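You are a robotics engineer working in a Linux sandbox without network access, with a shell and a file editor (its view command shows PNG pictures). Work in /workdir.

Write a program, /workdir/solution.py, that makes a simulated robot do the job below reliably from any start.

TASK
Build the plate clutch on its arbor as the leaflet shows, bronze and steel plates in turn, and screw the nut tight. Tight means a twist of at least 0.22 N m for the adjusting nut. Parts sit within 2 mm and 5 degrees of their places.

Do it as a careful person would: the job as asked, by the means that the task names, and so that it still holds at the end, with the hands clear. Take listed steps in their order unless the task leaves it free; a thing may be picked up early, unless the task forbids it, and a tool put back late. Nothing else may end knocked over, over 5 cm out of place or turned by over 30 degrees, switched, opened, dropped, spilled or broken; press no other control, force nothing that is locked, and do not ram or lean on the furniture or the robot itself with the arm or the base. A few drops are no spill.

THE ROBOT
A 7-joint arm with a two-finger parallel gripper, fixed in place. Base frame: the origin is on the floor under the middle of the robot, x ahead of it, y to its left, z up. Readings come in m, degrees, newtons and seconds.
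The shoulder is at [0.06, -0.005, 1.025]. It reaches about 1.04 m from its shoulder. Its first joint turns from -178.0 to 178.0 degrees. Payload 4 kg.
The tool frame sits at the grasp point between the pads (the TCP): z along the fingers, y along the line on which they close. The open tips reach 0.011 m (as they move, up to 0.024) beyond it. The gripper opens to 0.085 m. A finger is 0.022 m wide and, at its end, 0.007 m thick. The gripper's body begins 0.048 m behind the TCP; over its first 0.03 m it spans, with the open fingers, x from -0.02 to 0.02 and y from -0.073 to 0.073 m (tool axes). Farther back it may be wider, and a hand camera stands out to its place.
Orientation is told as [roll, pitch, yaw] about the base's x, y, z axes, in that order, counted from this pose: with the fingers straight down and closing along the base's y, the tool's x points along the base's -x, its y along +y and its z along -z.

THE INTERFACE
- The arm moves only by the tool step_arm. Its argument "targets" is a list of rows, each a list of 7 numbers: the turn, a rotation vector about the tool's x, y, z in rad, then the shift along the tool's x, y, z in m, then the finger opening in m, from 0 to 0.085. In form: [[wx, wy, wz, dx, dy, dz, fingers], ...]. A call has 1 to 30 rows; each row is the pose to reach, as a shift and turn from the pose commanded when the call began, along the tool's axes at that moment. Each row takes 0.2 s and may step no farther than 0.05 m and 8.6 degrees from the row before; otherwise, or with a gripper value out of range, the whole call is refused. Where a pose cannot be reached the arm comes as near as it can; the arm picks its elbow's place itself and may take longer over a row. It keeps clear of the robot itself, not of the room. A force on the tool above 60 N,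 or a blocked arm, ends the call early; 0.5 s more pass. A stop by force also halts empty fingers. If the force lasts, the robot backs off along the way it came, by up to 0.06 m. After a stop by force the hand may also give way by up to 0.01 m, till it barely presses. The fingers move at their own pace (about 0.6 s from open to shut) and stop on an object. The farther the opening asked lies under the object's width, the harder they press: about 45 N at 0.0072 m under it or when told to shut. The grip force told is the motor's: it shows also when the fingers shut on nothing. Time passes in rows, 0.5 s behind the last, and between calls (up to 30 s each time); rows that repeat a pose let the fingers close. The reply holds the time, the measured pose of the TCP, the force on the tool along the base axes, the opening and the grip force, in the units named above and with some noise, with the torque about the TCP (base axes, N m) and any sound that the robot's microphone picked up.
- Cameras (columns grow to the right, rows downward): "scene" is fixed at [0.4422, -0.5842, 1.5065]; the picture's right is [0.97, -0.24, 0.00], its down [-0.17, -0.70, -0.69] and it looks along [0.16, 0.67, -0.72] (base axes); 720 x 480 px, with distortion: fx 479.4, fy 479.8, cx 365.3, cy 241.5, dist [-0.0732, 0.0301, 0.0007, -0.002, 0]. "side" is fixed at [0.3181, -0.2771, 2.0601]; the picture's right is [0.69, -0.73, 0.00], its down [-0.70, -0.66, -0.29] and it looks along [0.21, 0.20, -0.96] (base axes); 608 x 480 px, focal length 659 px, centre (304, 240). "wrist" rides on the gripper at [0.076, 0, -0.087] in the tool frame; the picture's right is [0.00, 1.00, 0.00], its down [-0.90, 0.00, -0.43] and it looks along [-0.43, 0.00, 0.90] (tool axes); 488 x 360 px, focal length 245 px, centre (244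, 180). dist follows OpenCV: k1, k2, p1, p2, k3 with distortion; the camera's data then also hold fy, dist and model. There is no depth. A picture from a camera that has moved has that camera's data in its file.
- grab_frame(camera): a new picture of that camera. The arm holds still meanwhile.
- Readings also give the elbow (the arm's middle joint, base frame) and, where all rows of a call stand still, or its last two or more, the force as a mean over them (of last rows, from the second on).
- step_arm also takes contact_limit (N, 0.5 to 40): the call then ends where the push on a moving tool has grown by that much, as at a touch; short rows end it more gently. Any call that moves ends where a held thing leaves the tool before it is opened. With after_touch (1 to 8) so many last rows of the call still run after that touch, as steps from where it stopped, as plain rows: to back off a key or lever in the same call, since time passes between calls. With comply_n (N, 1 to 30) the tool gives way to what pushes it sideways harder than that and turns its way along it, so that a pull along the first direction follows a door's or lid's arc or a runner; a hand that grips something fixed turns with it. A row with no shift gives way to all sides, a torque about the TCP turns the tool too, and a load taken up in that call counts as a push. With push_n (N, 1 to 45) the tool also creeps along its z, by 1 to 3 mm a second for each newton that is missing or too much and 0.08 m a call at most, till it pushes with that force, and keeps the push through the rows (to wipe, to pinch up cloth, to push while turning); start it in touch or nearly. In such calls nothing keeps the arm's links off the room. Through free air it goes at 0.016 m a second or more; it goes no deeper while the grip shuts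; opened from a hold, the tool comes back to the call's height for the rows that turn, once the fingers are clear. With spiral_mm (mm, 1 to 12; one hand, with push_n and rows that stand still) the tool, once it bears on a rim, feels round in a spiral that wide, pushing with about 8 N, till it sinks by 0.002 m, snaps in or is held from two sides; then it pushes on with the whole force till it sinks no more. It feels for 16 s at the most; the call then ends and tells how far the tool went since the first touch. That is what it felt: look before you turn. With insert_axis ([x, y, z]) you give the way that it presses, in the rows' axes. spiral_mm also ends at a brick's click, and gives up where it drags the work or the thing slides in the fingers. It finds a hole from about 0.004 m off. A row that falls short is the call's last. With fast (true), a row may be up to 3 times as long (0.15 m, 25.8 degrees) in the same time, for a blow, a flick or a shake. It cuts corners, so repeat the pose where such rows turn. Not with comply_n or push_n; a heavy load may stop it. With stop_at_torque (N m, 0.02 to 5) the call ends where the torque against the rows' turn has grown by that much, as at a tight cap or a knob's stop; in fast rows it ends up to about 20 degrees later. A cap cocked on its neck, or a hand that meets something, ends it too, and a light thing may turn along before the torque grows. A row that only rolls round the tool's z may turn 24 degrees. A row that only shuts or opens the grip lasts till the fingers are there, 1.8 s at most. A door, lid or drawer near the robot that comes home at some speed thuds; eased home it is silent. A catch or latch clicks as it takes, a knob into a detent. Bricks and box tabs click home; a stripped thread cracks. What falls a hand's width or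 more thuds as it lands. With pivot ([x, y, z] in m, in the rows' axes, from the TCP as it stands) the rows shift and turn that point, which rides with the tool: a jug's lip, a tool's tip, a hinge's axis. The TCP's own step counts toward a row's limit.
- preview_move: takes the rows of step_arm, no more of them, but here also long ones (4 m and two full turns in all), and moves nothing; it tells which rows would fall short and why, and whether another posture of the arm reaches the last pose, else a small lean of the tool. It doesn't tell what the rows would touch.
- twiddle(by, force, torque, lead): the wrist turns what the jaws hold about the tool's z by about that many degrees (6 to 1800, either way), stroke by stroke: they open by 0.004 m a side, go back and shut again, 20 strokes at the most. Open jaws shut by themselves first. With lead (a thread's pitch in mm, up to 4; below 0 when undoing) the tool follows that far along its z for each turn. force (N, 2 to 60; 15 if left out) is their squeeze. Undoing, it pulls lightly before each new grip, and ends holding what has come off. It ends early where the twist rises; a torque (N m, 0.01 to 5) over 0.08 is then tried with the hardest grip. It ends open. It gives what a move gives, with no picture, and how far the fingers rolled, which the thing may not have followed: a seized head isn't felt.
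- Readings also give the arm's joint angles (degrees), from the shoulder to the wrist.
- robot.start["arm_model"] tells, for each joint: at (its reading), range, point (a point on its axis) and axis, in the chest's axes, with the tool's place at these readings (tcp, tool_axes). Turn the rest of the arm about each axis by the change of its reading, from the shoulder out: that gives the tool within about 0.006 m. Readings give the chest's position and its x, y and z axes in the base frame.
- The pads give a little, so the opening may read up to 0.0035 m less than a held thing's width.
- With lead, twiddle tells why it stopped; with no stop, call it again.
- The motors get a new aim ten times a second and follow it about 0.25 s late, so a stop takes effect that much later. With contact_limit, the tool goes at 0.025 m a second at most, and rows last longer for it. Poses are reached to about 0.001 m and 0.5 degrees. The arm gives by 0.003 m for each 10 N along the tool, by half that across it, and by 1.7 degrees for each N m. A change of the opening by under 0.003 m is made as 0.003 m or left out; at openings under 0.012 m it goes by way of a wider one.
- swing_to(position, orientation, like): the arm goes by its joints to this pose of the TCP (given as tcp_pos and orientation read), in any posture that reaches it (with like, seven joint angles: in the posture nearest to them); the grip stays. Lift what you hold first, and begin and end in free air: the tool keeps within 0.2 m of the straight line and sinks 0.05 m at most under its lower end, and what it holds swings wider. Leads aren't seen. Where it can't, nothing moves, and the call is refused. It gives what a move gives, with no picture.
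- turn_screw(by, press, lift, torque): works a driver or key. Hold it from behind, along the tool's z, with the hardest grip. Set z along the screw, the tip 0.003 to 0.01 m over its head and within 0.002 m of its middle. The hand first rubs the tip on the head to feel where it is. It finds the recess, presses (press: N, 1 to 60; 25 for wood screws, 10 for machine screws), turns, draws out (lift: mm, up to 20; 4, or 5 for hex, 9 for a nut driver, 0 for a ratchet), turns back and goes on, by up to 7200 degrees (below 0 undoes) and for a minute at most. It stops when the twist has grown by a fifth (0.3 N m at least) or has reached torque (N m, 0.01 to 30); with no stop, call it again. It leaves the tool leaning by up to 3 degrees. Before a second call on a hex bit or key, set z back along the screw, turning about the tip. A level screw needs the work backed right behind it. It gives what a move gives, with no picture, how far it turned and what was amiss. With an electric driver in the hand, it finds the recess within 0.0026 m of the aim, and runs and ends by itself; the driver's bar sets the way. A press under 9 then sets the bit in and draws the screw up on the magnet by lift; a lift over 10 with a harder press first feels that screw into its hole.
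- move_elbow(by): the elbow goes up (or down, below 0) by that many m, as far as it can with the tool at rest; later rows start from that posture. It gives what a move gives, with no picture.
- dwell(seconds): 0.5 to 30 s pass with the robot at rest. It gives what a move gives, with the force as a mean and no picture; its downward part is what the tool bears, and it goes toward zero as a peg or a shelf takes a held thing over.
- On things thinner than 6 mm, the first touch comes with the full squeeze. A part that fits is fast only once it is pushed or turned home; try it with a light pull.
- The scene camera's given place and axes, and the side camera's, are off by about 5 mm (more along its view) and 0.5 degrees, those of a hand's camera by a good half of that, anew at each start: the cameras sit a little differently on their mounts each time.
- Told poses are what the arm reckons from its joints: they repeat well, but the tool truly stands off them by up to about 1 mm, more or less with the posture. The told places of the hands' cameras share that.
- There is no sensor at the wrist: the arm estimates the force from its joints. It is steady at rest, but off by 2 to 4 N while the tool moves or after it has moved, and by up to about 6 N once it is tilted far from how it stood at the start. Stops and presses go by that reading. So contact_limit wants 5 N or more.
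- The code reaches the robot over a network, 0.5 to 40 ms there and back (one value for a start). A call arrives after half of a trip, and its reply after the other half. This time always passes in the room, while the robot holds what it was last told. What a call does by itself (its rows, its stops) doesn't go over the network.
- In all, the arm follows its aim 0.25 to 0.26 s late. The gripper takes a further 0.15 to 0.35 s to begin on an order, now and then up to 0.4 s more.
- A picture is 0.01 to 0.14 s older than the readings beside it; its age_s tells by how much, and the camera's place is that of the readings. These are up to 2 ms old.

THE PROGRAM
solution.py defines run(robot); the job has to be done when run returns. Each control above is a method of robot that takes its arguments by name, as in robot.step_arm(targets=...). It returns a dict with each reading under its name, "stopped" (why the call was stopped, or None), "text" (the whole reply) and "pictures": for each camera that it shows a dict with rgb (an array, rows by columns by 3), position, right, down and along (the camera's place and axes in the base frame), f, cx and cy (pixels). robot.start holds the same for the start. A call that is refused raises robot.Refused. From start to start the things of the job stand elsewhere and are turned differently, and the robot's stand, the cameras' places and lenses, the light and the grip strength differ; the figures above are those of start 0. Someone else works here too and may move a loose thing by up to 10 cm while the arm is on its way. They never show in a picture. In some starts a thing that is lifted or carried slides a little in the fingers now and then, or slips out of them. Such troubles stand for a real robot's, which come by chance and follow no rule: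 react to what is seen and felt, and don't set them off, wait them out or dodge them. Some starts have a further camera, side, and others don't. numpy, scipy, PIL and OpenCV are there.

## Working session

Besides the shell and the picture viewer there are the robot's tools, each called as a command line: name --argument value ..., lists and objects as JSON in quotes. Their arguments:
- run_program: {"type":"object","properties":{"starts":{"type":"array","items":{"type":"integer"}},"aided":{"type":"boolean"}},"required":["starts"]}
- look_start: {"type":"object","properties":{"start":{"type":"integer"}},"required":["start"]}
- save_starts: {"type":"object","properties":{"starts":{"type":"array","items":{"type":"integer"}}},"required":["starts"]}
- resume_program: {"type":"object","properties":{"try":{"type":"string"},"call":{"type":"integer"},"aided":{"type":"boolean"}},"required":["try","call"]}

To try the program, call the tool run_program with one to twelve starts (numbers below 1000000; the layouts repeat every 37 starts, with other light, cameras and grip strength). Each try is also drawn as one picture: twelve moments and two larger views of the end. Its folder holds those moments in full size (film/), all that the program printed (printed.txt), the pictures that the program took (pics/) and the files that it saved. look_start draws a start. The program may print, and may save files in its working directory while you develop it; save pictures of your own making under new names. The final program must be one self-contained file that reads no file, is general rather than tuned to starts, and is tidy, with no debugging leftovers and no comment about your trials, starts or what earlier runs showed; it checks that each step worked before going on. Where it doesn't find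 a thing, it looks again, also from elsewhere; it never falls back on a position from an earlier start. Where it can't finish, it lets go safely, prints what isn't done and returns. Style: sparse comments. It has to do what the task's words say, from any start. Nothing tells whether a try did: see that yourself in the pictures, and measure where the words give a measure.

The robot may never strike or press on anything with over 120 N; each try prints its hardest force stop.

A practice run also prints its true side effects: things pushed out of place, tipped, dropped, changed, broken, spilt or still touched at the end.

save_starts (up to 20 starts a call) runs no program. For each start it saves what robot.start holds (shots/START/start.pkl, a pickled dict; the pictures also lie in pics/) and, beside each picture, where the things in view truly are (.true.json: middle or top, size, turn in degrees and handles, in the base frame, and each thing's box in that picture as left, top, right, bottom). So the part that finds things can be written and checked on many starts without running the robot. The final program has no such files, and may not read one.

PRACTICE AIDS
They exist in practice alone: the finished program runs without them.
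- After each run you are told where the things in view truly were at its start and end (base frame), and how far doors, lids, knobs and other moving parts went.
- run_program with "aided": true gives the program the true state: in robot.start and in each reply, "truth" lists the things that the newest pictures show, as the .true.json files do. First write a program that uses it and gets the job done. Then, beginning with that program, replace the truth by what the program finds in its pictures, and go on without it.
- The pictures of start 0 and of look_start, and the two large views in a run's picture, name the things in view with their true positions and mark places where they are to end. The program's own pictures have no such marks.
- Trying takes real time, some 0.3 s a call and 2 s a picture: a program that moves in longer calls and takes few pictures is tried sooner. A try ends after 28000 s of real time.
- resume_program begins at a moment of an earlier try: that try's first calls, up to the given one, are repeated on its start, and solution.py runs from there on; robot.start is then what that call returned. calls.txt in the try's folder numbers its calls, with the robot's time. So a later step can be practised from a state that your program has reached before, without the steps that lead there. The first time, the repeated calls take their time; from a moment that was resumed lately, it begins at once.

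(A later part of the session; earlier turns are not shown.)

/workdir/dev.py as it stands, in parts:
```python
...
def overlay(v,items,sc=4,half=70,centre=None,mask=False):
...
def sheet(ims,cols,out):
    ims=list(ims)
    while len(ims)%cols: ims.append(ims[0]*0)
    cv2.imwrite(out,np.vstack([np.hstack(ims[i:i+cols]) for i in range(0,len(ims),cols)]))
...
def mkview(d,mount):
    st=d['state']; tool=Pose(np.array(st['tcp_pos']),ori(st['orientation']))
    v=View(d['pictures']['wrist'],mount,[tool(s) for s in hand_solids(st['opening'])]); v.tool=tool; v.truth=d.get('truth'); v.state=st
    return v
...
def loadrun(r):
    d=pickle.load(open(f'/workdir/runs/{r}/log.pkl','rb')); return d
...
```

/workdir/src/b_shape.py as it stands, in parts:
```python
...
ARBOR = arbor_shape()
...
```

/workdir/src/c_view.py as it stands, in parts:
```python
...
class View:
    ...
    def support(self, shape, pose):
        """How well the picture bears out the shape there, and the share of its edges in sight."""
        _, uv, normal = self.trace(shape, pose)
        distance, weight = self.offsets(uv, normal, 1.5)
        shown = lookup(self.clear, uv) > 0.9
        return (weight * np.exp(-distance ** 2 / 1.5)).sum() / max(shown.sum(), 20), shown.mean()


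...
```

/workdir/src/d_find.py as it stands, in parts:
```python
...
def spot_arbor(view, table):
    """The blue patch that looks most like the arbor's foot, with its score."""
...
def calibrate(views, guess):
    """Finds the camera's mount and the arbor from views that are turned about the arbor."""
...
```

run_program --starts '[43,44,45,46,47,48]' --aided true

```text
start 43: the program ran to its end; ended at 524 s after 430 calls; force stops 0; side effects: none; picture: runs/038_start43/film.png
truly, at the start (base frame, m): clutch washer middle [0.588, 0.18, 0.761], turned -90.0 degrees; clutch drum middle [0.564, -0.002, 0.762], turned 68.0 degrees; clutch hub middle [0.551, -0.106, 0.756], turned 122.0 degrees; bronze clutch plate middle [0.68, 0.2, 0.761], turned -90.0 degrees; steel clutch plate middle [0.68, -0.29, 0.761], turned -73.0 degrees; bronze clutch plate middle [0.68, 0.108, 0.761], turned -68.0 degrees; steel clutch plate middle [0.68, -0.375, 0.761], turned -39.0 degrees; bronze clutch plate middle [0.772, 0.2, 0.761], turned -46.0 degrees; steel clutch plate middle [0.77, -0.29, 0.761], turned -5.0 degrees; bronze clutch plate middle [0.772, 0.108, 0.761], turned -24.0 degrees; pressure plate middle [0.622, -0.397, 0.745], turned -72.0 degrees; thrust collar middle [0.77, -0.375, 0.761], turned -90.0 degrees; adjusting nut middle [0.728, -0.182, 0.747], turned 18.0 degrees
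truly, at the end (base frame, m): clutch washer middle [0.725, -0.09, 0.764], turned -93.0 degrees; clutch drum middle [0.725, -0.09, 0.788], turned 87.0 degrees; clutch hub middle [0.725, -0.09, 0.794], turned 151.0 degrees; bronze clutch plate middle [0.725, -0.089, 0.788], turned -92.0 degrees; steel clutch plate middle [0.725, -0.09, 0.784], turned 152.0 degrees; bronze clutch plate middle [0.725, -0.09, 0.78], turned -93.0 degrees; steel clutch plate middle [0.725, -0.09, 0.792], turned -29.0 degrees; bronze clutch plate middle [0.725, -0.09, 0.796], turned -93.0 degrees; steel clutch plate middle [0.725, -0.09, 0.8], turned 31.0 degrees; bronze clutch plate middle [0.824, -0.464, 0.769], turned 86.0 degrees; pressure plate middle [0.622, -0.397, 0.745], turned -72.0 degrees; thrust collar middle [0.77, -0.375, 0.761], turned -90.0 degrees; adjusting nut middle [0.728, -0.182, 0.747], turned 18.0 degrees
drum: test drop 2 mm
steel plate: test drop 30 mm
steel plate: test drop 0 mm
bronze plate: test drop 0 mm
bronze plate: it is no longer where it was seen
Stopped: the bronze plate was not found. Not done: bronze plate, pressure plate, thrust collar, adjusting nut.

start 44: the program ran to its end; ended at 354 s after 282 calls; force stops 0; side effects: none; picture: runs/038_start44/film.png
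truly, at the start (base frame, m): clutch washer middle [0.488, 0.33, 0.761], turned -90.0 degrees; clutch drum middle [0.529, 0.143, 0.762], turned -14.0 degrees; clutch hub middle [0.725, -0.155, 0.756], turned 1.0 degrees; bronze clutch plate middle [0.58, 0.35, 0.761], turned -90.0 degrees; steel clutch plate middle [0.58, -0.14, 0.761], turned -73.0 degrees; bronze clutch plate middle [0.58, 0.258, 0.761], turned -68.0 degrees; steel clutch plate middle [0.58, -0.225, 0.761], turned -39.0 degrees; bronze clutch plate middle [0.672, 0.35, 0.761], turned -46.0 degrees; steel clutch plate middle [0.67, -0.14, 0.761], turned -5.0 degrees; bronze clutch plate middle [0.672, 0.258, 0.761], turned -24.0 degrees; pressure plate middle [0.503, -0.057, 0.745], turned 63.0 degrees; thrust collar middle [0.67, -0.225, 0.761], turned -90.0 degrees; adjusting nut middle [0.615, -0.059, 0.747], turned 129.0 degrees
truly, at the end (base frame, m): clutch washer middle [0.625, 0.06, 0.764], turned -14.0 degrees; clutch drum middle [0.625, 0.06, 0.788], turned 0.0 degrees; clutch hub middle [0.609, 0.077, 0.794], turned 25.0 degrees; bronze clutch plate middle [0.58, 0.35, 0.761], turned -90.0 degrees; steel clutch plate middle [0.58, -0.14, 0.761], turned -73.0 degrees; bronze clutch plate middle [0.58, 0.258, 0.761], turned -68.0 degrees; steel clutch plate middle [0.58, -0.225, 0.761], turned -39.0 degrees; bronze clutch plate middle [0.672, 0.35, 0.761], turned -46.0 degrees; steel clutch plate middle [0.67, -0.14, 0.761], turned -5.0 degrees; bronze clutch plate middle [0.672, 0.258, 0.761], turned -24.0 degrees; pressure plate middle [0.503, -0.057, 0.745], turned 63.0 degrees; thrust collar middle [0.67, -0.225, 0.761], turned -90.0 degrees; adjusting nut middle [0.615, -0.059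, 0.747], turned 129.0 degrees; clutch leaflet middle [0.902, 0.014, 0.873], turned -106.0 degrees
washer: test drop 11 mm
drum: test drop 16 mm
hub: test drop 28 mm
hub: it is no longer where it was seen
hub: it is no longer where it was seen
hub: it is no longer where it was seen
hub: it is no longer where it was seen
hub: it is no longer where it was seen
hub: it is no longer where it was seen
hub: it is no longer where it was seen
hub: it is no longer where it was seen
Stopped: the hub could not be put on. Not done: hub, bronze plate, steel plate, bronze plate, steel plate, bronze plate, steel plate, bronze plate, pressure plate, thrust collar, adjusting nut.

start 45: the program ran to its end; ended at 964 s after 742 calls; force stops 0; side effects: none; picture: runs/038_start45/film.png
truly, at the start (base frame, m): clutch washer middle [0.588, 0.13, 0.761], turned -90.0 degrees; clutch drum middle [0.759, -0.048, 0.762], turned 33.0 degrees; clutch hub middle [0.569, -0.048, 0.756], turned -7.0 degrees; bronze clutch plate middle [0.68, 0.15, 0.761], turned -90.0 degrees; steel clutch plate middle [0.68, -0.34, 0.761], turned -73.0 degrees; bronze clutch plate middle [0.68, 0.058, 0.761], turned -68.0 degrees; steel clutch plate middle [0.68, -0.425, 0.761], turned -39.0 degrees; bronze clutch plate middle [0.772, 0.15, 0.761], turned -46.0 degrees; steel clutch plate middle [0.77, -0.34, 0.761], turned -5.0 degrees; bronze clutch plate middle [0.772, 0.058, 0.761], turned -24.0 degrees; pressure plate middle [0.63, -0.156, 0.745], turned 102.0 degrees; thrust collar middle [0.77, -0.425, 0.761], turned -90.0 degrees; adjusting nut middle [0.613, -0.246, 0.747], turned 166.0 degrees
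truly, at the end (base frame, m): clutch washer middle [0.725, -0.14, 0.764], turned -97.0 degrees; clutch drum middle [0.725, -0.14, 0.788], turned 90.0 degrees; clutch hub middle [0.725, -0.14, 0.794], turned -28.0 degrees; bronze clutch plate middle [0.725, -0.139, 0.788], turned 179.0 degrees; steel clutch plate middle [0.725, -0.14, 0.784], turned -85.0 degrees; bronze clutch plate middle [0.725, -0.141, 0.78], turned -90.0 degrees; steel clutch plate middle [0.725, -0.14, 0.792], turned -28.0 degrees; bronze clutch plate middle [0.725, -0.14, 0.804], turned -90.0 degrees; steel clutch plate middle [0.725, -0.14, 0.8], turned 30.0 degrees; bronze clutch plate middle [0.725, -0.14, 0.796], turned -90.0 degrees; pressure plate middle [0.725, -0.14, 0.811], turned 90.0 degrees; thrust collar middle [0.725, -0.141, 0.819], turned -76.0 degrees; adjusting nut middle [0.725, -0.14, 0.836], turned 151.0 degrees; clutch leaflet middle [0.965, -0.149, 0.873], turned -84.0 degrees
drum: it slipped out of the fingers
bronze plate: test drop 2 mm
bronze plate: it slipped out of the fingers
bronze plate: the fingers met something on the way down
bronze plate: the fingers met something on the way down
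bronze plate: the fingers met something on the way down
bronze plate: the fingers met something on the way down
bronze plate: the fingers met something on the way down
bronze plate: the fingers missed it
bronze plate: it slipped out of the fingers
Stopped: test ends. Not done: adjusting nut.

start 46: the program crashed; ended at 553 s after 480 calls; force stops 0; side effects: none; picture: runs/038_start46/film.png
truly, at the start (base frame, m): clutch washer middle [0.538, 0.23, 0.761], turned -90.0 degrees; clutch drum middle [0.787, -0.043, 0.762], turned 67.0 degrees; clutch hub middle [0.586, 0.038, 0.756], turned -39.0 degrees; bronze clutch plate middle [0.63, 0.25, 0.761], turned -90.0 degrees; steel clutch plate middle [0.63, -0.24, 0.761], turned -73.0 degrees; bronze clutch plate middle [0.63, 0.158, 0.761], turned -68.0 degrees; steel clutch plate middle [0.63, -0.325, 0.761], turned -39.0 degrees; bronze clutch plate middle [0.722, 0.25, 0.761], turned -46.0 degrees; steel clutch plate middle [0.72, -0.24, 0.761], turned -5.0 degrees; bronze clutch plate middle [0.722, 0.158, 0.761], turned -24.0 degrees; pressure plate middle [0.641, -0.124, 0.745], turned -60.0 degrees; thrust collar middle [0.72, -0.325, 0.761], turned -90.0 degrees; adjusting nut middle [0.528, -0.336, 0.747], turned 6.0 degrees
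truly, at the end (base frame, m): clutch washer middle [0.675, -0.04, 0.764], turned -90.0 degrees; clutch drum middle [0.675, -0.04, 0.788], turned 90.0 degrees; clutch hub middle [0.675, -0.04, 0.794], turned -29.0 degrees; bronze clutch plate middle [0.675, -0.041, 0.788], turned -90.0 degrees; steel clutch plate middle [0.675, -0.04, 0.784], turned -89.0 degrees; bronze clutch plate middle [0.676, -0.04, 0.78], turned -90.0 degrees; steel clutch plate middle [0.675, -0.04, 0.792], turned -29.0 degrees; bronze clutch plate middle [0.675, -0.039, 0.804], turned -90.0 degrees; steel clutch plate middle [0.675, -0.04, 0.8], turned -29.0 degrees; bronze clutch plate middle [0.675, -0.039, 0.796], turned 0.0 degrees; pressure plate middle [0.676, -0.04, 0.811], turned -149.0 degrees; thrust collar middle [0.675, -0.04, 0.819], turned -90.0 degrees; adjusting nut middle [0.675, -0.04, 0.836], turned -48.0 degrees; clutch leaflet middle [0.985, -0.083, 0.873], turned -100.0 degrees
pressure plate: it slipped out of the fingers
pressure plate: test drop 1 mm
adjusting nut: test drop 0 mm
Traceback (most recent call last):
  File "solution.py", line 1392, in run
    try: _run(robot)
         ~~~~^^^^^^^
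  File "solution.py", line 1310, in run
    job.build()
    ~~~~~~~~~^^
  File "solution.py", line 1299, in build
    self.tighten(seat * MM)
    ~~~~~~~~~~~~^^^^^^^^^^^
  File "solution.py", line 1285, in tighten
    self.run_down(min(height, STUD_TOP))
    ~~~~~~~~~~~~~^^^^^^^^^^^^^^^^^^^^^^^
  File "solution.py", line 1226, in run_down
    z = self.grip_height + height
        ~~~~~~~~~~~~~~~~~^~~~~~~~
TypeError: unsupported operand type(s) for +: 'NoneType' and 'float'

start 47: the program ran to its end; ended at 304 s after 260 calls; force stops 0; side effects: none; picture: runs/038_start47/film.png
truly, at the start (base frame, m): clutch washer middle [0.438, 0.13, 0.761], turned -90.0 degrees; clutch drum middle [0.418, -0.211, 0.762], turned 156.0 degrees; clutch hub middle [0.719, 0.038, 0.756], turned 165.0 degrees; bronze clutch plate middle [0.53, 0.15, 0.761], turned -90.0 degrees; steel clutch plate middle [0.53, -0.34, 0.761], turned -73.0 degrees; bronze clutch plate middle [0.53, 0.058, 0.761], turned -68.0 degrees; steel clutch plate middle [0.53, -0.425, 0.761], turned -39.0 degrees; bronze clutch plate middle [0.622, 0.15, 0.761], turned -46.0 degrees; steel clutch plate middle [0.62, -0.34, 0.761], turned -5.0 degrees; bronze clutch plate middle [0.622, 0.058, 0.761], turned -24.0 degrees; pressure plate middle [0.553, -0.033, 0.745], turned -89.0 degrees; thrust collar middle [0.62, -0.425, 0.761], turned -90.0 degrees; adjusting nut middle [0.694, -0.42, 0.747], turned 93.0 degrees
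truly, at the end (base frame, m): clutch washer middle [0.575, -0.14, 0.764], turned -150.0 degrees; clutch drum middle [0.575, -0.14, 0.788], turned -180.0 degrees; clutch hub middle [0.559, -0.158, 0.794], turned 142.0 degrees; bronze clutch plate middle [0.53, 0.15, 0.761], turned -90.0 degrees; steel clutch plate middle [0.53, -0.34, 0.761], turned -73.0 degrees; bronze clutch plate middle [0.53, 0.058, 0.761], turned -68.0 degrees; steel clutch plate middle [0.53, -0.425, 0.761], turned -39.0 degrees; bronze clutch plate middle [0.622, 0.15, 0.761], turned -46.0 degrees; steel clutch plate middle [0.62, -0.34, 0.761], turned -5.0 degrees; bronze clutch plate middle [0.622, 0.058, 0.761], turned -24.0 degrees; pressure plate middle [0.553, -0.033, 0.745], turned -89.0 degrees; thrust collar middle [0.62, -0.425, 0.761], turned -90.0 degrees; adjusting nut middle [0.694, -0.42, 0.747], turned 93.0 degrees; clutch leaflet middle [0.866, -0.204, 0.873], turned -84.0 degrees
washer: test drop 7 mm
hub: test drop 29 mm
hub: it is no longer where it was seen
hub: it is no longer where it was seen
hub: it is no longer where it was seen
hub: it is no longer where it was seen
hub: it is no longer where it was seen
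hub: it is no longer where it was seen
hub: it is no longer where it was seen
hub: it is no longer where it was seen
hub: it is no longer where it was seen
Stopped: the hub could not be put on. Not done: hub, bronze plate, steel plate, bronze plate, steel plate, bronze plate, steel plate, bronze plate, pressure plate, thrust collar, adjusting nut.

start 48: the program ran to its end; ended at 33 s after 22 calls; force stops 0; side effects: none; picture: runs/038_start48/film.png
truly, at the start (base frame, m): clutch washer middle [0.538, 0.18, 0.761], turned -90.0 degrees; clutch drum middle [0.541, -0.162, 0.762], turned -122.0 degrees; clutch hub middle [0.621, 0.031, 0.756], turned 178.0 degrees; bronze clutch plate middle [0.63, 0.2, 0.761], turned -90.0 degrees; steel clutch plate middle [0.63, -0.29, 0.761], turned -73.0 degrees; bronze clutch plate middle [0.63, 0.108, 0.761], turned -68.0 degrees; steel clutch plate middle [0.63, -0.375, 0.761], turned -39.0 degrees; bronze clutch plate middle [0.722, 0.2, 0.761], turned -46.0 degrees; steel clutch plate middle [0.72, -0.29, 0.761], turned -5.0 degrees; bronze clutch plate middle [0.722, 0.108, 0.761], turned -24.0 degrees; pressure plate middle [0.498, -0.046, 0.745], turned -47.0 degrees; thrust collar middle [0.72, -0.375, 0.761], turned -90.0 degrees; adjusting nut middle [0.548, -0.265, 0.747], turned 159.0 degrees
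truly, at the end (base frame, m): clutch washer middle [0.538, 0.18, 0.761], turned -90.0 degrees; clutch drum middle [0.541, -0.162, 0.762], turned -122.0 degrees; clutch hub middle [0.621, 0.031, 0.756], turned 178.0 degrees; bronze clutch plate middle [0.63, 0.2, 0.761], turned -90.0 degrees; steel clutch plate middle [0.63, -0.29, 0.761], turned -73.0 degrees; bronze clutch plate middle [0.63, 0.108, 0.761], turned -68.0 degrees; steel clutch plate middle [0.63, -0.375, 0.761], turned -39.0 degrees; bronze clutch plate middle [0.722, 0.2, 0.761], turned -46.0 degrees; steel clutch plate middle [0.72, -0.29, 0.761], turned -5.0 degrees; bronze clutch plate middle [0.722, 0.108, 0.761], turned -24.0 degrees; pressure plate middle [0.498, -0.046, 0.745], turned -47.0 degrees; thrust collar middle [0.72, -0.375, 0.761], turned -90.0 degrees; adjusting nut middle [0.548, -0.265, 0.747], turned 159.0 degrees; clutch leaflet middle [0.894, -0.027, 0.873], turned -86.0 degrees
Stopped: the arbor's stud was not felt. Not done: washer, drum, hub, bronze plate, steel plate, bronze plate, steel plate, bronze plate, steel plate, bronze plate, pressure plate, thrust collar, adjusting nut.
```

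```bash
cd /workdir; cat runs/038_start48/log.txt; cat runs/038_start48/calls.txt | tr '\n' ';'; cat > t22.py <<'EOF'
exec(open('dev.py').read())
d=loadrun('038_start48'); m=np.zeros(6)
V=[mkview(p,m) for p in d['pics']]
for v in V: print(v.state)
s,g=spot_arbor(V[0],.74); print(s,g.p,g.yaw)
s,g=spot_arbor(V[1],g.p[2]); print(s,g.p,g.yaw)
a=calibrate(V[2:6],g); print(a.p,a.yaw,m*1000,[v.support(ARBOR,a) for v in V])
sheet([overlay(v,[(ARBOR,a)],sc=2,half=110) for v in V],3,'v/a.png')
EOF
python3 t22.py
```

```text
1 7.5 s swing_to;2 8.2 s step_arm;3 9.1 s step_arm;4 9.1 s grab_frame;5 10.5 s step_arm;6 10.5 s grab_frame;7 11.8 s step_arm;8 11.8 s grab_frame;9 14.7 s step_arm;10 14.7 s grab_frame;11 19.1 s step_arm;12 20.5 s step_arm;13 20.5 s grab_frame;14 23.4 s step_arm;15 23.4 s grab_frame;16 24.4 s step_arm;17 26.3 s step_arm;18 28.6 s step_arm;19 29.3 s step_arm;20 30.4 s step_arm;21 31.1 s step_arm;22 32.5 s step_arm;{'tcp_pos': [0.6002, 0.0291, 1.0205], 'orientation': [-0.3, 11.7, -177.2], 'opening': 0.0853, 'clock': 9.1}
{'tcp_pos': [0.6406, -0.0824, 0.9348], 'orientation': [-0.5, 11.9, 174.9], 'opening': 0.0853, 'clock': 10.5}
{'tcp_pos': [0.6775, -0.0882, 0.9352], 'orientation': [-0.3, 0.4, -179.7], 'opening': 0.0853, 'clock': 11.8}
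{'tcp_pos': [0.6773, -0.0879, 0.8791], 'orientation': [0.0, 0.1, -89.8], 'opening': 0.0853, 'clock': 14.7}
{'tcp_pos': [0.6772, -0.0875, 0.8801], 'orientation': [0.0, -0.2, 90.3], 'opening': 0.0853, 'clock': 20.5}
{'tcp_pos': [0.6774, -0.0872, 0.8749], 'orientation': [0.0, 0.0, -179.9], 'opening': 0.0853, 'clock': 23.4}
0.6053123215249412 [ 0.68 -0.09  0.76] -0.09876456857086971
0.6214385694106156 [ 0.68 -0.09  0.75] -0.0632109783117247
[ 0.68 -0.09  0.75] -0.2637639138200876 [ 1.23  3.12  0.02  1.68 -1.45  1.82] [(np.float64(0.21437544537485978), np.float64(1.0)), (np.float64(0.2961897081091572), np.float64(1.0)), (np.float64(0.6465988161478635), np.float64(1.0)), (np.float64(0.5902146376008217), np.float64(1.0)), (np.float64(0.6213834987374647), np.float64(1.0)), (np.float64(0.6459407723613425), np.float64(1.0))]
```

View /workdir/v/a.png

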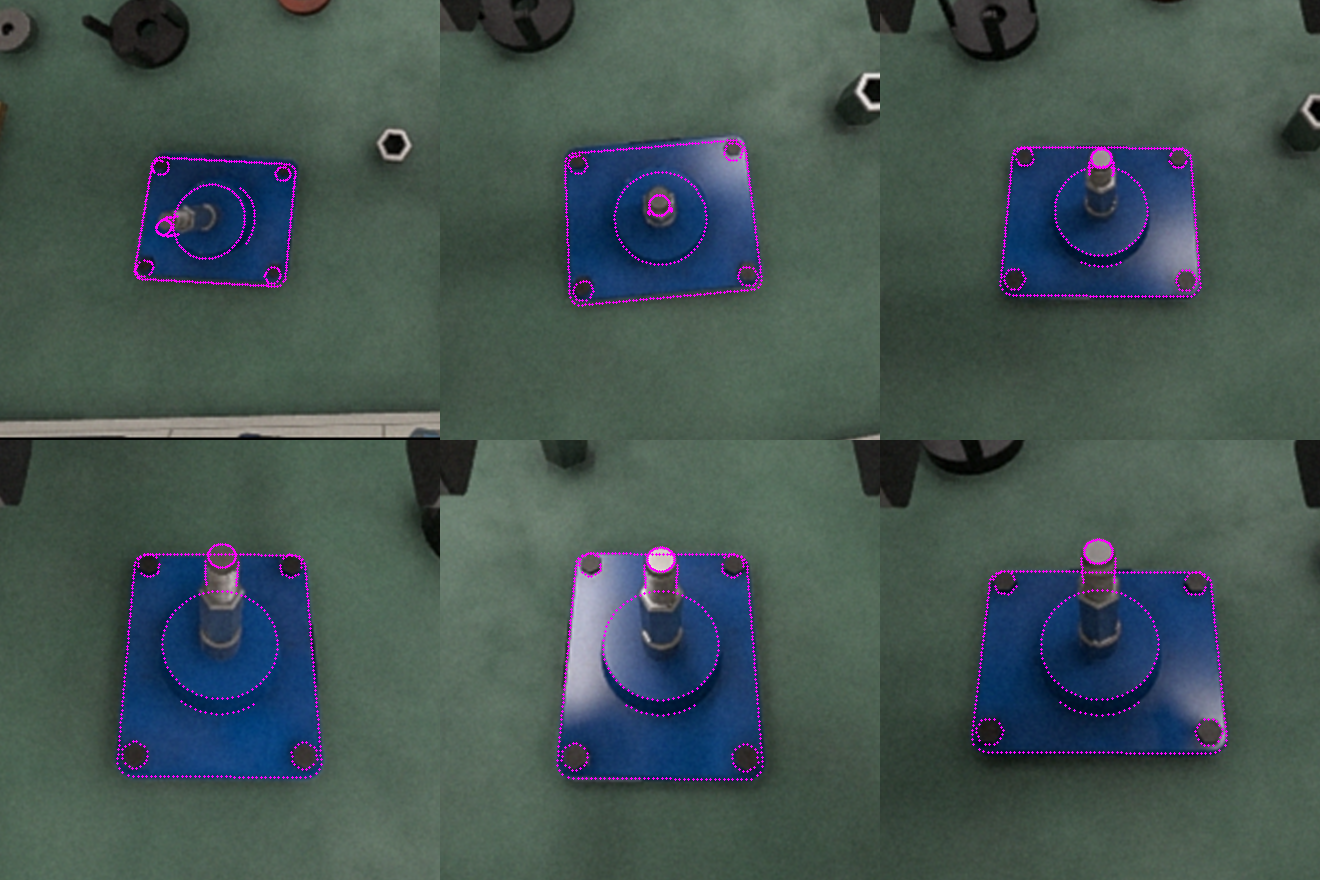

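```bash
cd /workdir && wc -l src/* && cat src/a_head* src/b_shape* src/c_view*
```

```text
   76 src/a_head.py
  177 src/b_shape.py
  135 src/c_view.py
  180 src/d_find.py
  175 src/e_plan.py
  128 src/f_arm.py
  433 src/g_job.py
   10 src/h_run.py
 1314 total
"""Builds the plate clutch on its arbor and screws the adjusting nut tight."""
from dataclasses import dataclass, field

import cv2
import numpy as np
from scipy import ndimage
from scipy.spatial.transform import Rotation

MM = 0.001
UP = np.array([0.0, 0.0, 1.0])
HAND_DOWN = np.diag([1.0, -1.0, -1.0])


class Trouble(Exception):
    """The job cannot go on."""


class Mishap(Exception):
    """A part is not where it should be; it has to be looked for and taken anew."""


def unit(v):
    return v / np.maximum(np.linalg.norm(v, axis=-1, keepdims=True), 1e-12)


def turn(axis, degrees):
    return Rotation.from_euler(axis, degrees, degrees=True).as_matrix()


def spin(vector):
    return Rotation.from_rotvec(vector).as_matrix()


def rotation_vector(R):
    return Rotation.from_matrix(R).as_rotvec()


def wrap(angle, period):
    return (angle + period / 2) % period - period / 2


@dataclass
class Pose:
    p: np.ndarray
    R: np.ndarray = field(default_factory=lambda: np.eye(3))

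    def __matmul__(self, other):
        return Pose(self(other.p), self.R @ other.R)

    def __call__(self, points):
        return np.asarray(points) @ self.R.T + self.p

    def inverse(self):
        return Pose(-self.R.T @ self.p, self.R.T)

    def shifted(self, by):
        return Pose(self.p + by, self.R)

    def raised(self, by):
        return self.shifted(by * UP)

    def nudged(self, x):
        return self @ Pose(np.asarray(x[:3]), spin(x[3:6]))

    @property
    def yaw(self):
        return np.degrees(np.arctan2(self.R[1, 0] - self.R[0, 1], self.R[0, 0] + self.R[1, 1]))

    @property
    def tilt(self):
        return np.degrees(np.arccos(min(1.0, abs(self.R[2, 2]))))


def level(x, y, z, yaw=0.0):
    return Pose(np.array([x, y, z], float), turn("z", yaw))


# ---------------------------------------------------------------- shapes (given in mm)

def polygon(corners, radius, start=0.0):
    a = np.radians(start + np.arange(corners) * 360 / corners)
    return radius * np.c_[np.cos(a), np.sin(a)]


def circle(radius):
    return polygon(int(np.clip(radius * 3, 24, 72)), radius)


def hexagon(across_flats, start=0.0):
    return polygon(6, across_flats / np.sqrt(3), start)


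def rounded_box(half_x, half_y, radius):
    arcs = polygon(16, radius)
    signs = [(1, 1), (-1, 1), (-1, -1), (1, -1)]
    return np.vstack([arcs[np.arange(4 * k, 4 * k + 5) % 16] + np.multiply(s, (half_x - radius, half_y - radius))
                      for k, s in enumerate(signs)])


def on_diagonals(outline):
    return [outline @ turn("z", 45 + 90 * k)[:2, :2].T for k in range(4)]


def notched_disc(radius, width, depth):
    edge = np.arcsin(width / 2 / radius)
    a = np.linspace(edge, np.pi / 2 - edge, 14)
    notch = [(radius - depth, -width / 2), (radius - depth, width / 2)]
    return np.vstack(on_diagonals(np.vstack([notch, radius * np.c_[np.cos(a), np.sin(a)]])))


class Shape:
    """Points on the edges of upright prisms, with the two faces that meet at each."""

    def __init__(self):
        self.rows = np.zeros((0, 14))
        self.groups = 0

    def add(self, points, tangent, face_a, face_b, outline_only=False):
        columns = [np.broadcast_to(v, points.shape) for v in (points * MM, tangent, face_a, face_b)]
        tags = np.broadcast_to([outline_only, self.groups], (len(points), 2))
        self.rows = np.vstack([self.rows, np.hstack(columns + [tags])])

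    def rim(self, outline, z, cap=UP, hole=False, outline_only=False):
        for a, b in zip(outline, np.roll(outline, -1, axis=0)):
            count = max(1, round(np.linalg.norm(b - a) / 1.8))
            share = (np.arange(count)[:, None] + 0.5) / count
            tangent = unit(np.r_[b - a, 0])
            wall = np.cross(tangent, UP) * (-1 if hole else 1)
            self.add(np.c_[a + share * (b - a), np.full(count, z)], tangent, cap, wall, outline_only)
        self.groups += 1
        return self

    def walls(self, outline, low, high):
        heights = np.arange(low + 1.5, high - 1, 1.8)
        faces = unit(np.cross(np.c_[np.roll(outline, -1, axis=0) - outline, np.zeros(len(outline))], UP))
        for corner, a, b in zip(outline, np.roll(faces, 1, axis=0), faces):
            self.add(np.c_[np.tile(corner, (len(heights), 1)), heights], UP, a, b, a @ b > 0.8)
        self.groups += 1
        return self

    def ring(self, outline, bore, height, foot=None):
        self.rim(outline, height).rim(bore, height, hole=True)
        return self if foot is None else self.rim(outline, foot, -UP).walls(outline, foot, height)

    def block(self, outline, low, high):
        return self.rim(outline, high, outline_only=True).rim(outline, low, -UP, outline_only=True)

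    def moved(self, pose):
        directions = self.rows[:, 3:12].reshape(-1, 3, 3) @ pose.R.T
        self.rows = np.hstack([pose(self.rows[:, :3]), directions.reshape(-1, 9), self.rows[:, 12:]])
        return self

    def seen_from(self, eye):
        sight = unit(eye - self.rows[:, :3])
        a, b = ((sight * self.rows[:, k:k + 3]).sum(1) for k in (6, 9))
        return self.rows[np.where(self.rows[:, 12] > 0, a * b < 0, np.maximum(a, b) > 0.15)]


def arbor_shape():
    shape = Shape().block(rounded_box(41.2, 51.5, 5.5), 4, 7.6)
    for corner in [(34, 44), (-34, 44), (-34, -44), (34, -44)]:
        shape.block(hexagon(9.2, 30) + corner, 7.6, 12)
    shape.rim(circle(24), 22).rim(circle(26.8), 7.6, -UP)
    return shape.rim(polygon(40, 4), 90.7).walls(polygon(72, 4.9), 72, 89)


def drum_shape():
    shape = Shape().ring(circle(28.9), circle(9.1), 12, 0)
    for prong in on_diagonals(np.array([(24.1, -4.4), (28.7, -4.4), (28.7, 4.4), (24.1, 4.4)])):
        shape.walls(prong, 14, 41)
    return shape


def upturned_nut_shape():
    shape = Shape().rim(circle(16.7), 11).rim(circle(16.7), 0, -UP).walls(circle(16.7), 0, 11)
    return shape.ring(circle(9.4), circle(5.5), 15)


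def nut_on_edge_shape():
    shape = upturned_nut_shape().rim(circle(5.5), 0, -UP, hole=True)
    return shape.moved(Pose(MM * np.array([-5.5, 0, 17]), turn("y", 90)))


def toppled_hub_shape():
    outline = hexagon(21.8, 30)
    shape = Shape().rim(outline, 15.6).rim(outline, -15.6, -UP).walls(outline, -15.6, 15.6)
    return shape.moved(Pose(11 * MM * UP, turn("y", 90)))


@dataclass(eq=False)
class Kind:
    name: str
    shape: Shape
    colour: str
    width: float        # across the fingers
    bore: float
    face: float         # height of the ring-shaped top face
    height: float
    grip_height: float  # where the pads take it
    entry: float        # height over the table at which it enters its closest fit on the arbor
    period: float       # degrees of symmetry; 0 when round
    grip_step: float    # degrees between the ways in which it may be gripped
    most_lean: float    # of the hand that puts it on the arbor


def kind(name, shape, colour, sizes, angles):
    return Kind(name, shape, colour, *np.multiply(sizes, MM), *angles)


ARBOR = arbor_shape()
WASHER = kind("washer", Shape().ring(circle(18.9), circle(8.7), 4), "brass", (38, 17, 4, 4, 2, 38), (0, 15, 28))
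DRUM = kind("drum", drum_shape(), "dark", (58, 17, 12, 45, 6, 38), (90, 15, 20))
HUB = kind("hub", Shape().ring(hexagon(21.6), hexagon(13.6), 31, 1), "metal", (22, 14, 31, 32, 18, 69), (60, 60, 8))
BRONZE = kind("bronze plate", Shape().ring(notched_disc(29, 10.8, 5.7), circle(14), 4), "brass",
              (58, 28, 4, 4, 2, 71), (90, 90, 28))
STEEL = kind("steel plate", Shape().ring(circle(22.8), hexagon(23.5), 4), "metal", (46, 24, 4, 4, 2, 70), (60, 30, 15))
PRESSURE = kind("pressure plate", Shape().ring(circle(22.4), hexagon(24.2), 11, 0), "red",
                (46, 24, 11, 11, 6, 70), (60, 30, 15))
COLLAR = kind("thrust collar", Shape().ring(circle(18.9), circle(5.9), 4, 0), "dark", (38, 11, 4, 4, 2, 90), (0, 15, 28))
NUT = kind("adjusting nut", Shape().ring(circle(16.7), circle(5.5), 15, 4), "metal", (34, 11, 15, 15, 8, 90), (0, 15, 0))

TOPPLED_HUB = kind("toppled hub", toppled_hub_shape(), "metal", (24, 0, 22, 22, 11, 0), (180, 180, 90))
NUT_BOSS = Shape().rim(circle(9.4), 15)
UPTURNED_NUT = kind("upturned nut", upturned_nut_shape(), "metal", (34, 11, 11, 15, 5.5, 0), (0, 15, 90))
NUT_ON_EDGE = kind("nut on edge", nut_on_edge_shape(), "metal", (34, 0, 34, 34, 17, 0), (360, 180, 90))
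RIGHTS_TO = {TOPPLED_HUB: HUB, UPTURNED_NUT: NUT_ON_EDGE, NUT_ON_EDGE: NUT}


# ---------------------------------------------------------------- the hand (tool frame)

def tip_reach(opening):
    return MM * np.interp(opening / MM, [0, 22, 34, 46, 58, 66.5, 85], [24.6, 24.5, 23.4, 22, 19.7, 17.4, 11.1])


def slab(half_x, profile):
    return MM * np.array([(x, y, z) for x in (-half_x, half_x) for y, z in profile])


def box(x, half_y, z):
    return MM * np.array([(i, j, k) for i in x for j in (-half_y, half_y) for k in z])


HOUSINGS = [box((20, 100), 25, (-80, -115)), box((-55, 45), 45, (-80, -200)), box((-90, 90), 45, (-135, -175))]


def hand_solids(opening):
    """Corners of convex pieces that cover the fingers, their links and the palm."""
    y, z = opening / 2 / MM, tip_reach(opening) / MM
    pad = slab(11.5, [(y - 0.5, z), (y + 7.5, z), (y + 10, z - 40), (y - 0.5, z - 40)])
    links = slab(20, [(y + 3, z - 36), (y + 13, z - 33), (y + 28, z - 54), (62, -90), (20, -95), (8, -72)])
    palm = slab(20, [(-40, -48), (40, -48), (40, -95), (-40, -95)])
    return [pad, pad * (1, -1, 1), links, links * (1, -1, 1), palm]


# ---------------------------------------------------------------- pictures and edge fitting

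def lookup(image, uv):
    flat = uv.reshape(-1, uv.shape[-2], 2).astype(np.float32)
    values = cv2.remap(image, flat, None, cv2.INTER_LINEAR)
    return values.reshape(uv.shape[:-1] + image.shape[2:])


def gradients(image):
    smooth = cv2.GaussianBlur(image, (0, 0), 0.6)
    return (cv2.Scharr(smooth, -1, 1, 0) / 32, cv2.Scharr(smooth, -1, 0, 1) / 32,
            1.5 + 0.025 * smooth.mean(2))


def edge_field(gx, gy, floor):
    """Edge direction as a doubled angle, of length 1 on a clear edge and 0 on a plain surface."""
    xx, yy, xy = (gx * gx).sum(2), (gy * gy).sum(2), (gx * gy).sum(2)
    return np.dstack([xx - yy, 2 * xy]) / (xx + yy + 6 * floor ** 2)[..., None]


def doubled(normal):
    return np.stack([normal[..., 0] ** 2 - normal[..., 1] ** 2, 2 * normal[..., 0] * normal[..., 1]], -1)


def colour_masks(rgb):
    """Sorts the pixels by colour, with the green table top as the reference for the camera's cast."""
    smooth = cv2.GaussianBlur(rgb, (0, 0), 0.8) + 3
    red, blue = np.log(smooth[..., 0] / smooth[..., 1]), np.log(smooth[..., 2] / smooth[..., 1])
    light = smooth.mean(2)
    table = (red + blue < -0.26) & (abs(red - blue) < 0.4) & (light > 25)
    table_light = 90
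    if table.sum() > 2000:
        red, blue = red - np.median(red[table]) - 0.24, blue - np.median(blue[table]) - 0.19
        table_light = np.median(light[table])
    grey = (abs(red - 0.04) < 0.12) & (abs(blue + 0.09) < 0.14)
    masks = dict(green=(red < -0.12) & (blue < -0.07) & (blue > -0.4) & (light > 20),
                 blue=(blue > 0.12) & (red < 0), red=(red > 0.15) & (red + blue > 0),
                 brass=(blue < -0.18) & (red > -0.06) & (red + blue < -0.1) & (light > 0.8 * table_light),
                 metal=grey & (light > 0.7 * table_light), dark=grey & (light < 1.2 * table_light))
    return {name: mask.astype(np.float32) for name, mask in masks.items()}


class View:
    """A wrist picture. `mount` is the correction to the camera's told place, shared by all views."""

    def __init__(self, picture, mount, hand):
        axes = np.array([picture["right"], picture["down"], picture["along"]]).T
        self.told = Pose(np.array(picture["position"], float), Rotation.from_matrix(axes).as_matrix())
        self.mount = mount
        self.focal = picture["f"]
        self.centre = np.array([picture["cx"], picture["cy"]]) - 0.5
        self.rgb = picture["rgb"].astype(np.float32)
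        self.clear = np.zeros(self.rgb.shape[:2], np.float32)
        self.clear[3:-3, 3:-3] = 1
        for solid in hand:
            self.hide(solid)
        self.gx, self.gy, self.floor = gradients(self.rgb)
        self.edges = edge_field(self.gx, self.gy, self.floor) * self.clear[..., None]
        self.colours = colour_masks(self.rgb)

    @property
    def camera(self):
        return self.told.nudged(self.mount)

    def project(self, points, camera=None):
        local = (camera or self.camera).inverse()(points)
        return local[..., :2] / np.maximum(local[..., 2:], 0.01) * self.focal + self.centre

    def on_plane(self, uv, z):
        camera = self.camera
        rays = np.c_[(np.atleast_2d(uv) - self.centre) / self.focal, np.ones(np.size(uv) // 2)] @ camera.R.T
        return camera.p + rays * (z - camera.p[2]) / np.minimum(rays[:, 2:], -0.3)

    def hide(self, corners):
        outline = cv2.convexHull(np.round(self.project(corners)).astype(np.int32))
        cv2.fillConvexPoly(self.clear, outline, 0)

    def trace(self, shape, pose):
        """The shape's visible edge points, their places in the picture and their normals there."""
        rows = shape.seen_from(pose.inverse()(self.camera.p))
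        uv = self.project(pose(rows[:, :3]))
        along = unit(self.project(pose(rows[:, :3] + 1e-4 * rows[:, 3:6])) - uv)
        return rows, uv, along[:, ::-1] * (1, -1)

    def offsets(self, uv, normal, reach):
        """Distance along each normal to the nearest clear edge, and a weight for it."""
        steps = np.arange(-reach - 1, reach + 1.01, 0.5)
        line = uv[:, None] + steps[:, None] * normal[:, None]
        gx, gy = lookup(self.gx, line), lookup(self.gy, line)
        nx, ny = normal.T[:, :, None, None]
        across = np.linalg.norm(gx * nx + gy * ny, axis=2)
        along = np.linalg.norm(gx * ny - gy * nx, axis=2)
        left, middle, right = across[:, :-2], across[:, 1:-1], across[:, 2:]
        quality = (across ** 2 / (across ** 2 + 4 * along ** 2 + 6 * lookup(self.floor, line) ** 2 + 1e-6))[:, 1:-1]
        merit = np.sqrt(middle) * quality * (middle >= left) * (middle > right) * np.exp(-(steps[1:-1] / reach) ** 2)
        best = np.arange(len(uv)), merit.argmax(1)
        bend = np.minimum(left[best] - 2 * middle[best] + right[best], -1e-6)
        distance = steps[1:-1][best[1]] + np.clip(0.25 * (left[best] - right[best]) / bend, -0.25, 0.25)
        return distance, quality[best] * (merit[best] > 0) * (lookup(self.clear, uv) > 0.9)

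    def support(self, shape, pose):
        """How well the picture bears out the shape there, and the share of its edges in sight."""
        _, uv, normal = self.trace(shape, pose)
        distance, weight = self.offsets(uv, normal, 1.5)
        shown = lookup(self.clear, uv) > 0.9
        return (weight * np.exp(-distance ** 2 / 1.5)).sum() / max(shown.sum(), 20), shown.mean()


def refine(views, shape, pose, slack, mount_slack=None, reaches=(3, 2.5, 2, 1.5, 1.5), axes=None):
    """Fits a pose, and with mount_slack the camera's mount too, to the edges in the views.

    slack holds the likely shifts and turns, along the given axes or else the shape's own.
    """
    mount = views[0].mount
    frame = Pose(pose.p, pose.R if axes is None else axes)
    inner = frame.inverse() @ pose
    sigma = np.r_[slack, np.zeros(6) if mount_slack is None else mount_slack]
    free = np.flatnonzero(sigma)
    x = np.r_[np.zeros(6), mount]
    for reach in reaches:
        system, wanted = [np.diag(1 / sigma[free])], [-x[free] / sigma[free]]
        for view in views:
            rows, uv, normal = view.trace(shape, frame.nudged(x) @ inner)
            distance, weight = view.offsets(uv, normal, reach)
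            weight = np.sqrt(weight / (1 + (2.5 * distance / reach) ** 2)) / 0.8
            points = inner(rows[:, :3])
            moved = [view.project(frame.nudged(y)(points), view.told.nudged(y[6:])) - uv
                     for y in x + 1e-5 * np.eye(12)[free]]
            system.append(((np.array(moved) * normal).sum(2) / 1e-5 * weight).T)
            wanted.append(distance * weight)
        x[free] += np.linalg.lstsq(np.vstack(system), np.concatenate(wanted), rcond=None)[0]
        mount[:] = x[6:]
    return frame.nudged(x) @ inner
```

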